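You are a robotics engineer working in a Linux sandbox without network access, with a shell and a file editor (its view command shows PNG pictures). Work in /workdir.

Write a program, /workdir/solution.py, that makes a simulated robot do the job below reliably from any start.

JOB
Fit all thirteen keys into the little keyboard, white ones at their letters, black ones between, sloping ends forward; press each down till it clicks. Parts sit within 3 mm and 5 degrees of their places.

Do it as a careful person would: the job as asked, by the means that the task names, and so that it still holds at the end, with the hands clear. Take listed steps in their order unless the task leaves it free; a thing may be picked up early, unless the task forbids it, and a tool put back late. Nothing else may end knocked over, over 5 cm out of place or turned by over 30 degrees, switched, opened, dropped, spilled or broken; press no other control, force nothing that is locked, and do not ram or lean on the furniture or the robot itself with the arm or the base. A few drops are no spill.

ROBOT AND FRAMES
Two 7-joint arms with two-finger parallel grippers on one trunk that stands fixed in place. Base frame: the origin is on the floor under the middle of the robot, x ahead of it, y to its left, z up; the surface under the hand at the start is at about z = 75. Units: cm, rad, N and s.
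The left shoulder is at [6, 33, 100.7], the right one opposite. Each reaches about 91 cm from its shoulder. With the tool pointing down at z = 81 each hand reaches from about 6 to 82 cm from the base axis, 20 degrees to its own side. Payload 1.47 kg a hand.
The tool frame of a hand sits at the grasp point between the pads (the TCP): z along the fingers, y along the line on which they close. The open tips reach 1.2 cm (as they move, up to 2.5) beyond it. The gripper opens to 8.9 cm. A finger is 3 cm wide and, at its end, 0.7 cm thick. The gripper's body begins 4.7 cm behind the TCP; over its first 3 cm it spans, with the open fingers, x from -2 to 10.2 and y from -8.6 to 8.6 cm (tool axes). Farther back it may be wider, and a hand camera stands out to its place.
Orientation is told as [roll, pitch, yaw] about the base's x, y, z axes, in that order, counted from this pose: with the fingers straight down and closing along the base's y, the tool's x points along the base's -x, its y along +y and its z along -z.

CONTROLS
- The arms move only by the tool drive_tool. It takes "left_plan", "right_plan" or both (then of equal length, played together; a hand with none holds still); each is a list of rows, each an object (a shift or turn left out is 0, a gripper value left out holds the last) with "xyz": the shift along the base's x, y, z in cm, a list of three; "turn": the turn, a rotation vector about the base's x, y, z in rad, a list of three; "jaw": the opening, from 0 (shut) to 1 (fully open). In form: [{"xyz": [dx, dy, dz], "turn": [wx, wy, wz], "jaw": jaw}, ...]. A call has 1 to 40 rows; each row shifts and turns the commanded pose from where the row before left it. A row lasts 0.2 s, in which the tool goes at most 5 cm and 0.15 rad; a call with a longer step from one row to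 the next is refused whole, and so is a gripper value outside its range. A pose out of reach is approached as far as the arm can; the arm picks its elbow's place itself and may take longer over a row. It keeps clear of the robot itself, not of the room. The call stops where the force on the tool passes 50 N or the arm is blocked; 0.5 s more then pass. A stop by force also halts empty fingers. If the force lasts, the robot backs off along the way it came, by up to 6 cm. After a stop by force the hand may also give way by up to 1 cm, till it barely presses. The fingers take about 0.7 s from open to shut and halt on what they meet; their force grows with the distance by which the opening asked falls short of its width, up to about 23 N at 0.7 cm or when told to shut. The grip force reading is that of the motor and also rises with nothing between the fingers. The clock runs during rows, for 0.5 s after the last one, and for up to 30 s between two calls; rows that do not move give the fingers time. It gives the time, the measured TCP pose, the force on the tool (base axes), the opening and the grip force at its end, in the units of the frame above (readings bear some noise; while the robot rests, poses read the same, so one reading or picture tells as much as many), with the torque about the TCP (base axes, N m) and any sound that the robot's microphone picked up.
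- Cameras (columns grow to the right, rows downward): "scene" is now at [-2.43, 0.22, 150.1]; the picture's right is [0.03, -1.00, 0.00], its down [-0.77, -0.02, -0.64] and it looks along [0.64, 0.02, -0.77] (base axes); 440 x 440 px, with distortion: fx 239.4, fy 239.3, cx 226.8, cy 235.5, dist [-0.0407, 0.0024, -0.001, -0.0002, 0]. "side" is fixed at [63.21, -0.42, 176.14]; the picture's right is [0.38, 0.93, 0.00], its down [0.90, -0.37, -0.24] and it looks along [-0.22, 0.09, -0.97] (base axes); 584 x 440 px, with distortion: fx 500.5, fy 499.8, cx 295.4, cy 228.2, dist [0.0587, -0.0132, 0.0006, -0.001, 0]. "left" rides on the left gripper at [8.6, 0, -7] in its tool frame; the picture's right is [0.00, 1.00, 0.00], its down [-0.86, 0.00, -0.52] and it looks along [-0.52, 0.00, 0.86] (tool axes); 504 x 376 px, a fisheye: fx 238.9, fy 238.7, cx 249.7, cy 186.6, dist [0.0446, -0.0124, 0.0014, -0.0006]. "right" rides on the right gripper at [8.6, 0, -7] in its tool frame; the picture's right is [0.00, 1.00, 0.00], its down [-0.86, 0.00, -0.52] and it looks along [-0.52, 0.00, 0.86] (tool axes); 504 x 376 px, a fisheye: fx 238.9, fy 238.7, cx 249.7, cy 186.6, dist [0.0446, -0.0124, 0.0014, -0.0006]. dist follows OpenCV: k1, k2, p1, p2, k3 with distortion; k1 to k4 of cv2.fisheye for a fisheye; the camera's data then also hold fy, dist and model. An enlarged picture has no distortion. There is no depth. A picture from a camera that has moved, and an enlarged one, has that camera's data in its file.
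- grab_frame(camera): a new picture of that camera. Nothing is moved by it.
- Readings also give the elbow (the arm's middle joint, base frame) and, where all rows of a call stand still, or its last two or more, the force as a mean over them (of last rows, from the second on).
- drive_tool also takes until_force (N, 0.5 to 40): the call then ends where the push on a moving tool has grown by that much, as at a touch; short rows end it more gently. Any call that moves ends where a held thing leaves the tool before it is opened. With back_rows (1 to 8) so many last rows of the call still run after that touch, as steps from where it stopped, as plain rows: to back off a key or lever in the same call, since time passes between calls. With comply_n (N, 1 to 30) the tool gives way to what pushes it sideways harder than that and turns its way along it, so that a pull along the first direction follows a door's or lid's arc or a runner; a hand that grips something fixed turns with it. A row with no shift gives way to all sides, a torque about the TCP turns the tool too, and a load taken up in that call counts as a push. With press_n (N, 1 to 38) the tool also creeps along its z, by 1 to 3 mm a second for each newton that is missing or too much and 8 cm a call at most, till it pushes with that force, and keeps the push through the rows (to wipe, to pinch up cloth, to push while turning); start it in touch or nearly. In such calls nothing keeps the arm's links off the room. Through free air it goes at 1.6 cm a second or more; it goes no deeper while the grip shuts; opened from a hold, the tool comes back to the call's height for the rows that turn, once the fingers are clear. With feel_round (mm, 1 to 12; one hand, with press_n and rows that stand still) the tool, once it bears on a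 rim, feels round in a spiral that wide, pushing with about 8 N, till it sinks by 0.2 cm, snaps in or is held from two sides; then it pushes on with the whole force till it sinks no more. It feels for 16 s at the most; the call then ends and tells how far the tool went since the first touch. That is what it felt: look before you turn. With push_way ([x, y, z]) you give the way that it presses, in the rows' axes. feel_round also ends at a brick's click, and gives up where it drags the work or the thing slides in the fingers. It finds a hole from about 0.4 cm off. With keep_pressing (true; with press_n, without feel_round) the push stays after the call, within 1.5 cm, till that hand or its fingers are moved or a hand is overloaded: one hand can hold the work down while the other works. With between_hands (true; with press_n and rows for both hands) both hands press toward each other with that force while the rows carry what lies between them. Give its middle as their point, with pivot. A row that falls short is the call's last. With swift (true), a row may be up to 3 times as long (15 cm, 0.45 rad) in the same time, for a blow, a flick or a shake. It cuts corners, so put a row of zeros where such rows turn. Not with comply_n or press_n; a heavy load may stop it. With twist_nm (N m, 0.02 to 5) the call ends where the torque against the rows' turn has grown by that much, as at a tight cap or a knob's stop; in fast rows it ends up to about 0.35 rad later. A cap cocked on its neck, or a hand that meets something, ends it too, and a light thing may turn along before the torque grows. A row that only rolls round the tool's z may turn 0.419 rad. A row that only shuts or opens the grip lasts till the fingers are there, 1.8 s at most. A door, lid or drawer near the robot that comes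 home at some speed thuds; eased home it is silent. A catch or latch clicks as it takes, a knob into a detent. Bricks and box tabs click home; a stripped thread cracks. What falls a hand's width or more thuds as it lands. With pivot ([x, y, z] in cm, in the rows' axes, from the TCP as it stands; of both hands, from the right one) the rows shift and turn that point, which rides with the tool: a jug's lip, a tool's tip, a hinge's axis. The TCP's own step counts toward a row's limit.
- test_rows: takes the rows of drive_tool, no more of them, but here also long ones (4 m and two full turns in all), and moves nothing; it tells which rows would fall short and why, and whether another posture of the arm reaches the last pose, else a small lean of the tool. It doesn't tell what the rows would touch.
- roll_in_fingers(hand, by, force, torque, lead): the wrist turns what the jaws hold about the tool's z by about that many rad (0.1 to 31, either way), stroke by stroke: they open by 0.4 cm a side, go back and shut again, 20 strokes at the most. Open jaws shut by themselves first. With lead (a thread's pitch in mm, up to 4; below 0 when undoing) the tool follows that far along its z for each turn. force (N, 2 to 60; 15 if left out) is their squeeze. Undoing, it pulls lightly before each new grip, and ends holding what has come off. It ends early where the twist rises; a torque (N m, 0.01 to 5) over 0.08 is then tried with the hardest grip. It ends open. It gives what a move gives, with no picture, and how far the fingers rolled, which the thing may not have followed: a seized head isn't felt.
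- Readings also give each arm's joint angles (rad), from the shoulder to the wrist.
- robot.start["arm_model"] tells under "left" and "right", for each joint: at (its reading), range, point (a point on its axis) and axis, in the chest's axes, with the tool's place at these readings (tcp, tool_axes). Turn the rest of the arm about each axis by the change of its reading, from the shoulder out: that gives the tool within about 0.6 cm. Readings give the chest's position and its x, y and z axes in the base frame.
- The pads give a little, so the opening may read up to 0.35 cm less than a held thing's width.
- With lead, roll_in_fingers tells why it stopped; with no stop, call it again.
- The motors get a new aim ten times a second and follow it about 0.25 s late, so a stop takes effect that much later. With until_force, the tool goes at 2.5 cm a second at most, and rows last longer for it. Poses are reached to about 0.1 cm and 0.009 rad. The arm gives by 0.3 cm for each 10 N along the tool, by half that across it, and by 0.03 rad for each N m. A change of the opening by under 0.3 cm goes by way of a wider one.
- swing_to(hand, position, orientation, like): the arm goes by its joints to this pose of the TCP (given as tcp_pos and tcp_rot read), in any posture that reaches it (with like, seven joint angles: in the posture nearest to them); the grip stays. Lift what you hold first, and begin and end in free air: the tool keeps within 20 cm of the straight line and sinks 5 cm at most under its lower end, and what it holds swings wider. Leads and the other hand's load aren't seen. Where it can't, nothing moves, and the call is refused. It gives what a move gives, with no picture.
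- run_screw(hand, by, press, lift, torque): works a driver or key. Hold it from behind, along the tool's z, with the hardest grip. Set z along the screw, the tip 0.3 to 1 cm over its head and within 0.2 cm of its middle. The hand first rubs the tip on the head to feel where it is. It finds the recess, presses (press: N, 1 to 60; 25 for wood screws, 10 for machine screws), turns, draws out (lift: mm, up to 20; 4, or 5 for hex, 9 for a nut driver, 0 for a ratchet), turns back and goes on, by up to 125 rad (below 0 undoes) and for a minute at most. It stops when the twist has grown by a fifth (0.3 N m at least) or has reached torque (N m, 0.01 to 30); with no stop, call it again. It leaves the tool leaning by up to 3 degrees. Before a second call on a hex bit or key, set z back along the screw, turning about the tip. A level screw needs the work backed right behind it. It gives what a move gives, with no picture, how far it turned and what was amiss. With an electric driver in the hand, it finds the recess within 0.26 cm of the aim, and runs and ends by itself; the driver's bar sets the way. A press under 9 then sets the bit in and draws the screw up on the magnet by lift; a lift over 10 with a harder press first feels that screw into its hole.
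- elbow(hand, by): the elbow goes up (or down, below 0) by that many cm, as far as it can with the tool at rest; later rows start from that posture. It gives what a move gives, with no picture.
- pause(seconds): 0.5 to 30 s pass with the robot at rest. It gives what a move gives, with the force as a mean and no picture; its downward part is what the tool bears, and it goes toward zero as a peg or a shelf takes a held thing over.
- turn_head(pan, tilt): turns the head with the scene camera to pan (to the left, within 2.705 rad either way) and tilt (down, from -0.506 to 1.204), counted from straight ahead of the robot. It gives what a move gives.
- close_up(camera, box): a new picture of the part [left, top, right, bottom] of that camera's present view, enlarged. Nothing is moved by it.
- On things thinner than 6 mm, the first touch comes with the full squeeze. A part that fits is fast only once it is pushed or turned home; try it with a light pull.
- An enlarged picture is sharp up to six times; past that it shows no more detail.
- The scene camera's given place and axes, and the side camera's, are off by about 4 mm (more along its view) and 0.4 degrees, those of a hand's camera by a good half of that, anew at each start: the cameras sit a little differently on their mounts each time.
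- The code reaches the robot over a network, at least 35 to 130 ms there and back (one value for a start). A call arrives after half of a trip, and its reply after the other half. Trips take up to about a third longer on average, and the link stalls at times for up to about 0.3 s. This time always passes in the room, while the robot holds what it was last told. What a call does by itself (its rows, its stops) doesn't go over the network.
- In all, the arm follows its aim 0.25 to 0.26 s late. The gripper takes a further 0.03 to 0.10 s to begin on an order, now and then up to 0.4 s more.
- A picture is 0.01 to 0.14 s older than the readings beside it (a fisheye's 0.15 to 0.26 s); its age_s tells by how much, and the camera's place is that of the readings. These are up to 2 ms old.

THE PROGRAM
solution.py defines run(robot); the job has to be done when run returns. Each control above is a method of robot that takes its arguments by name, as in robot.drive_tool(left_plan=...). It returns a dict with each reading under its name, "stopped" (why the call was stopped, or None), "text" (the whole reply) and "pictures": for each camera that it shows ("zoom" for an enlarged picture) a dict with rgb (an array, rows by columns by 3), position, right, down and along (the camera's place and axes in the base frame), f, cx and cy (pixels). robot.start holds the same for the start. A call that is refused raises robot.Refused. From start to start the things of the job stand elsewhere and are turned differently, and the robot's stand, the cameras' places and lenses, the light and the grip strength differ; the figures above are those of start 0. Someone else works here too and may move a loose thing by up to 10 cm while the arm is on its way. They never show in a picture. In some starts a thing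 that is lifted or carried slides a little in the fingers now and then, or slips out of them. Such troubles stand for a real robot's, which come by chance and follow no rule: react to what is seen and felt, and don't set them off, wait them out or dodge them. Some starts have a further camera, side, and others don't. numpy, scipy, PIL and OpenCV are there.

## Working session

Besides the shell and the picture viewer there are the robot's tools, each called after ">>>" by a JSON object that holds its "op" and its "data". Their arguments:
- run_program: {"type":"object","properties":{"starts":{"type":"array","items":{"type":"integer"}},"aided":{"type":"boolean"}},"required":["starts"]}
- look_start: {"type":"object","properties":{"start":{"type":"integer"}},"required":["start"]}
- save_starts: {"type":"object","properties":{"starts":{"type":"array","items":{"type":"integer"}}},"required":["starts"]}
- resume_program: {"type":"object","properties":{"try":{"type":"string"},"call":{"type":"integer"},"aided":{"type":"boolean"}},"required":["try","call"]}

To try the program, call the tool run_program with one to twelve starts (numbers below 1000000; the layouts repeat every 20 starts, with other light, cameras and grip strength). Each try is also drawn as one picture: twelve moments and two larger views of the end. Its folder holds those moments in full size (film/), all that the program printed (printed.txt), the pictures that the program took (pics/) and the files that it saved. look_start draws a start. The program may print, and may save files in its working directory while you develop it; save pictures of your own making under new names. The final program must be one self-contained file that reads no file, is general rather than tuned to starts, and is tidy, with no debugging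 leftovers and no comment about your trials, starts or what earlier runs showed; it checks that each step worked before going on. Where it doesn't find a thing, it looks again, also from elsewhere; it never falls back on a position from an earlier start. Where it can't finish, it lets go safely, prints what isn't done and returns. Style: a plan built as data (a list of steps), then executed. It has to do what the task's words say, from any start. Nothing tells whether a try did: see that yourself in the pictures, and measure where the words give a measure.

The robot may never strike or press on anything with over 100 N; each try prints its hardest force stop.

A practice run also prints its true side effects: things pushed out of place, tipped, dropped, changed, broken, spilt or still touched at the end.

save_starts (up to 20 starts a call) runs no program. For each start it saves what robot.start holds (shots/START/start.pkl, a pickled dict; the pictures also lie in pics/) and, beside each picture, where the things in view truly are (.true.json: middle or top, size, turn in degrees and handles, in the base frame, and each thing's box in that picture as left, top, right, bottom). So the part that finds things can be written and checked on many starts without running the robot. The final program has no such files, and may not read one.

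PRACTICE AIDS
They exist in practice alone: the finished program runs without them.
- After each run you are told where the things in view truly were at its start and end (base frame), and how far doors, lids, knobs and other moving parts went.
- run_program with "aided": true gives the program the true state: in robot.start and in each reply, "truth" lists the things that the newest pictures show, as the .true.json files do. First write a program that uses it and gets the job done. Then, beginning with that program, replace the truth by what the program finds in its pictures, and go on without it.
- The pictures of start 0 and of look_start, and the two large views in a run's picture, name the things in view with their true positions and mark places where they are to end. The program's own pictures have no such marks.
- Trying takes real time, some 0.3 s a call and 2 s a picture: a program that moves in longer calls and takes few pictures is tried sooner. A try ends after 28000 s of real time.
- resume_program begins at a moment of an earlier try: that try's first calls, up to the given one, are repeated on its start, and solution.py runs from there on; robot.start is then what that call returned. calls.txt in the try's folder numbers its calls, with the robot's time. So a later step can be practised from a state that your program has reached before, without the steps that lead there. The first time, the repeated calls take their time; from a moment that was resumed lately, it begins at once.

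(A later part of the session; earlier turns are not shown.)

View /workdir/view/a.png

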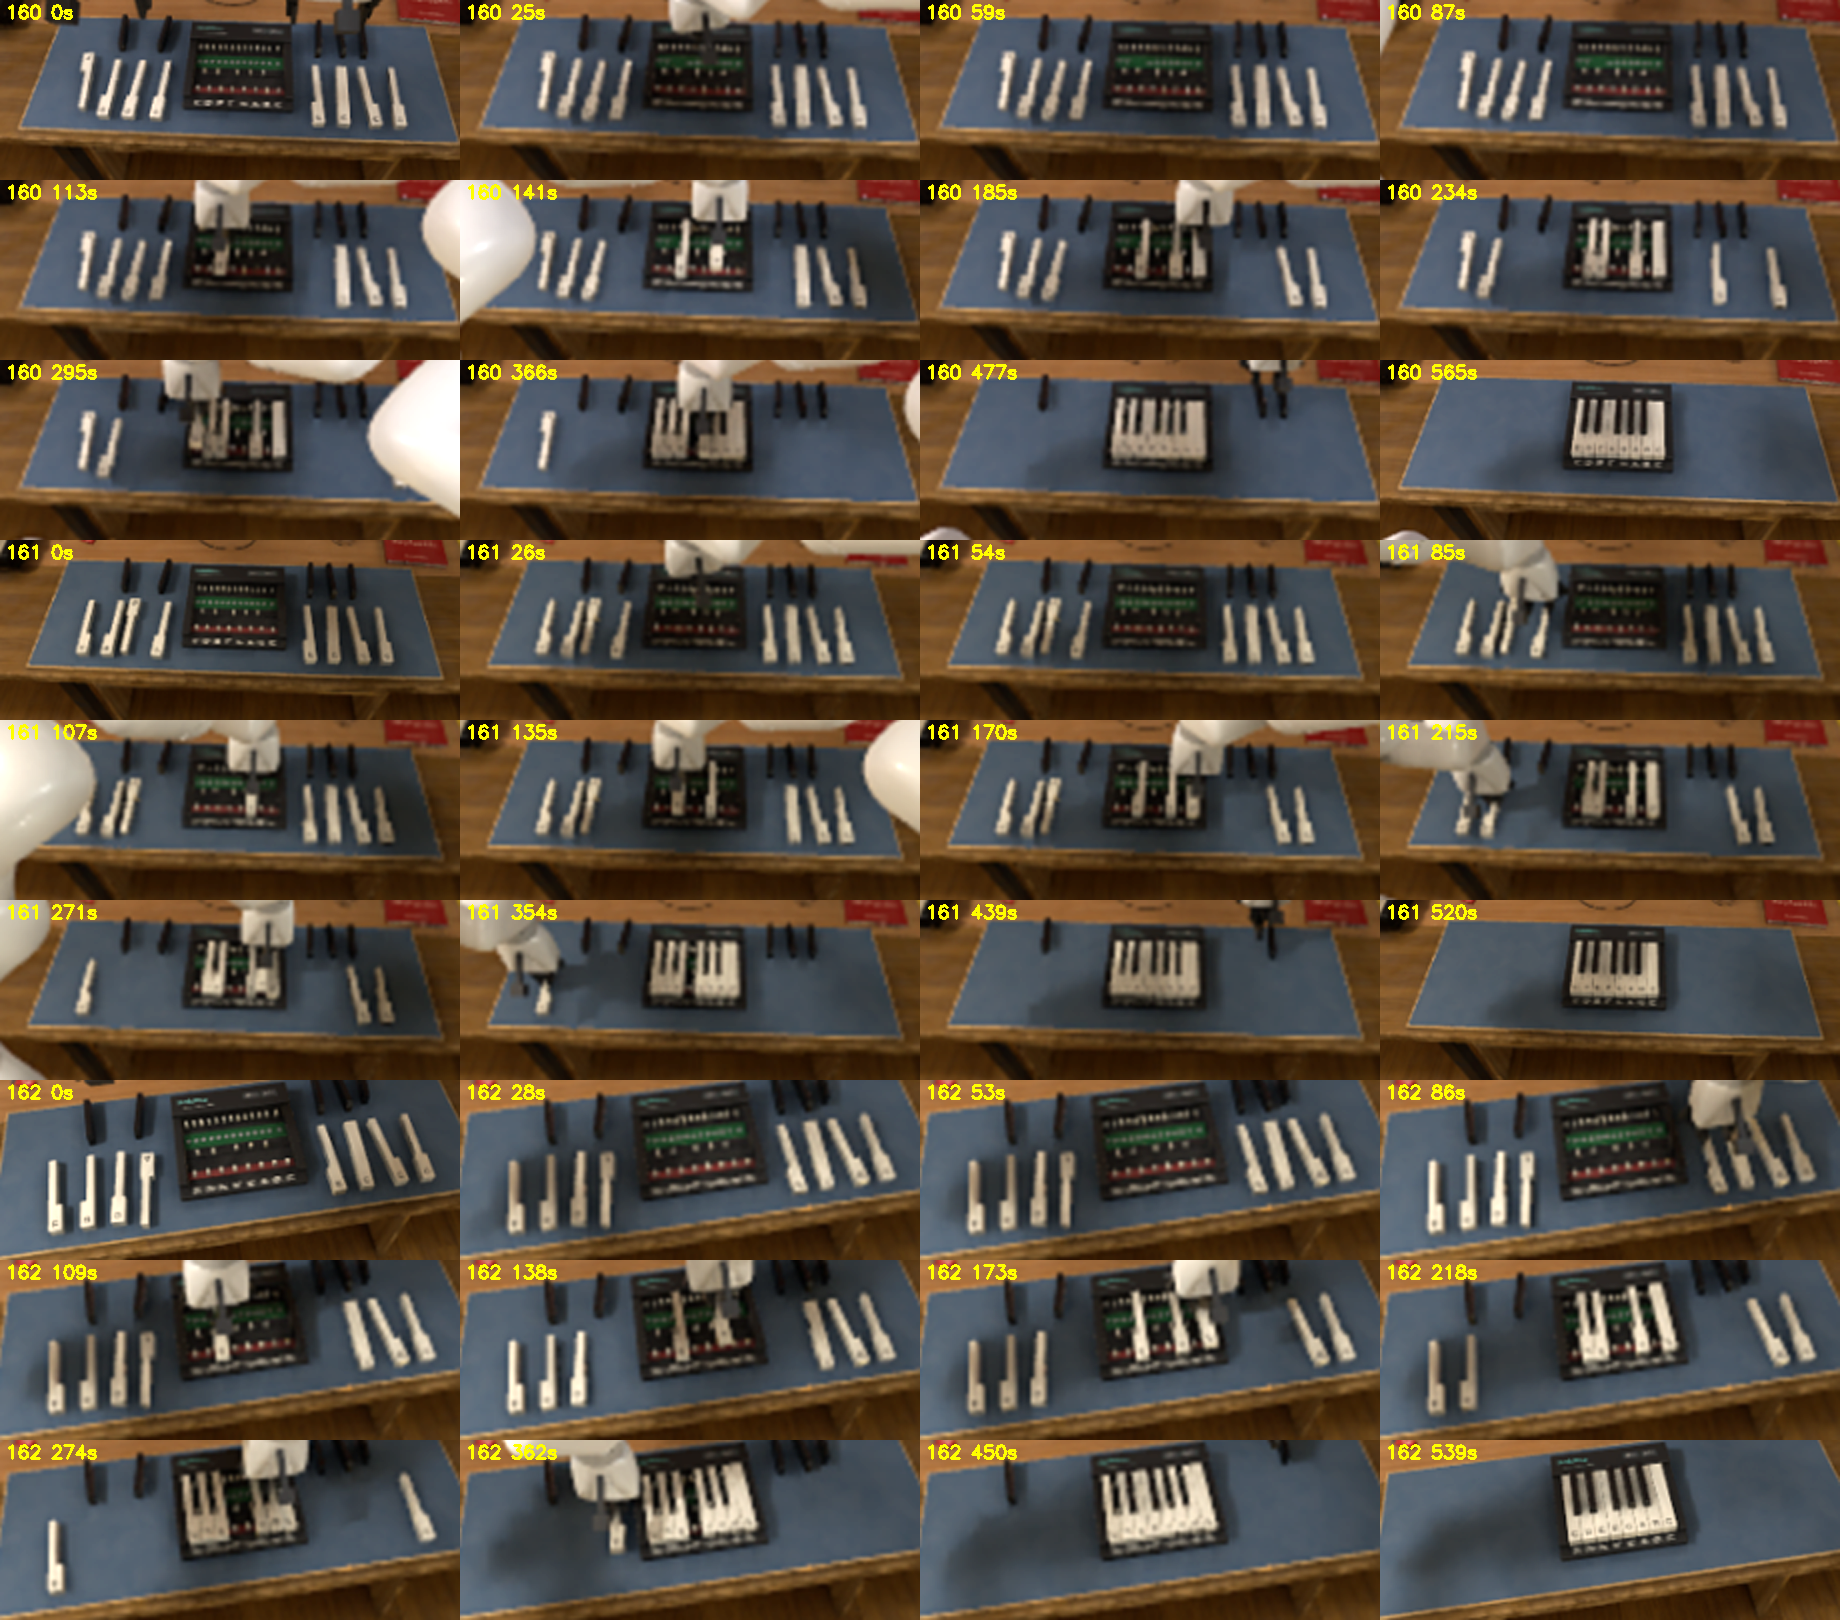

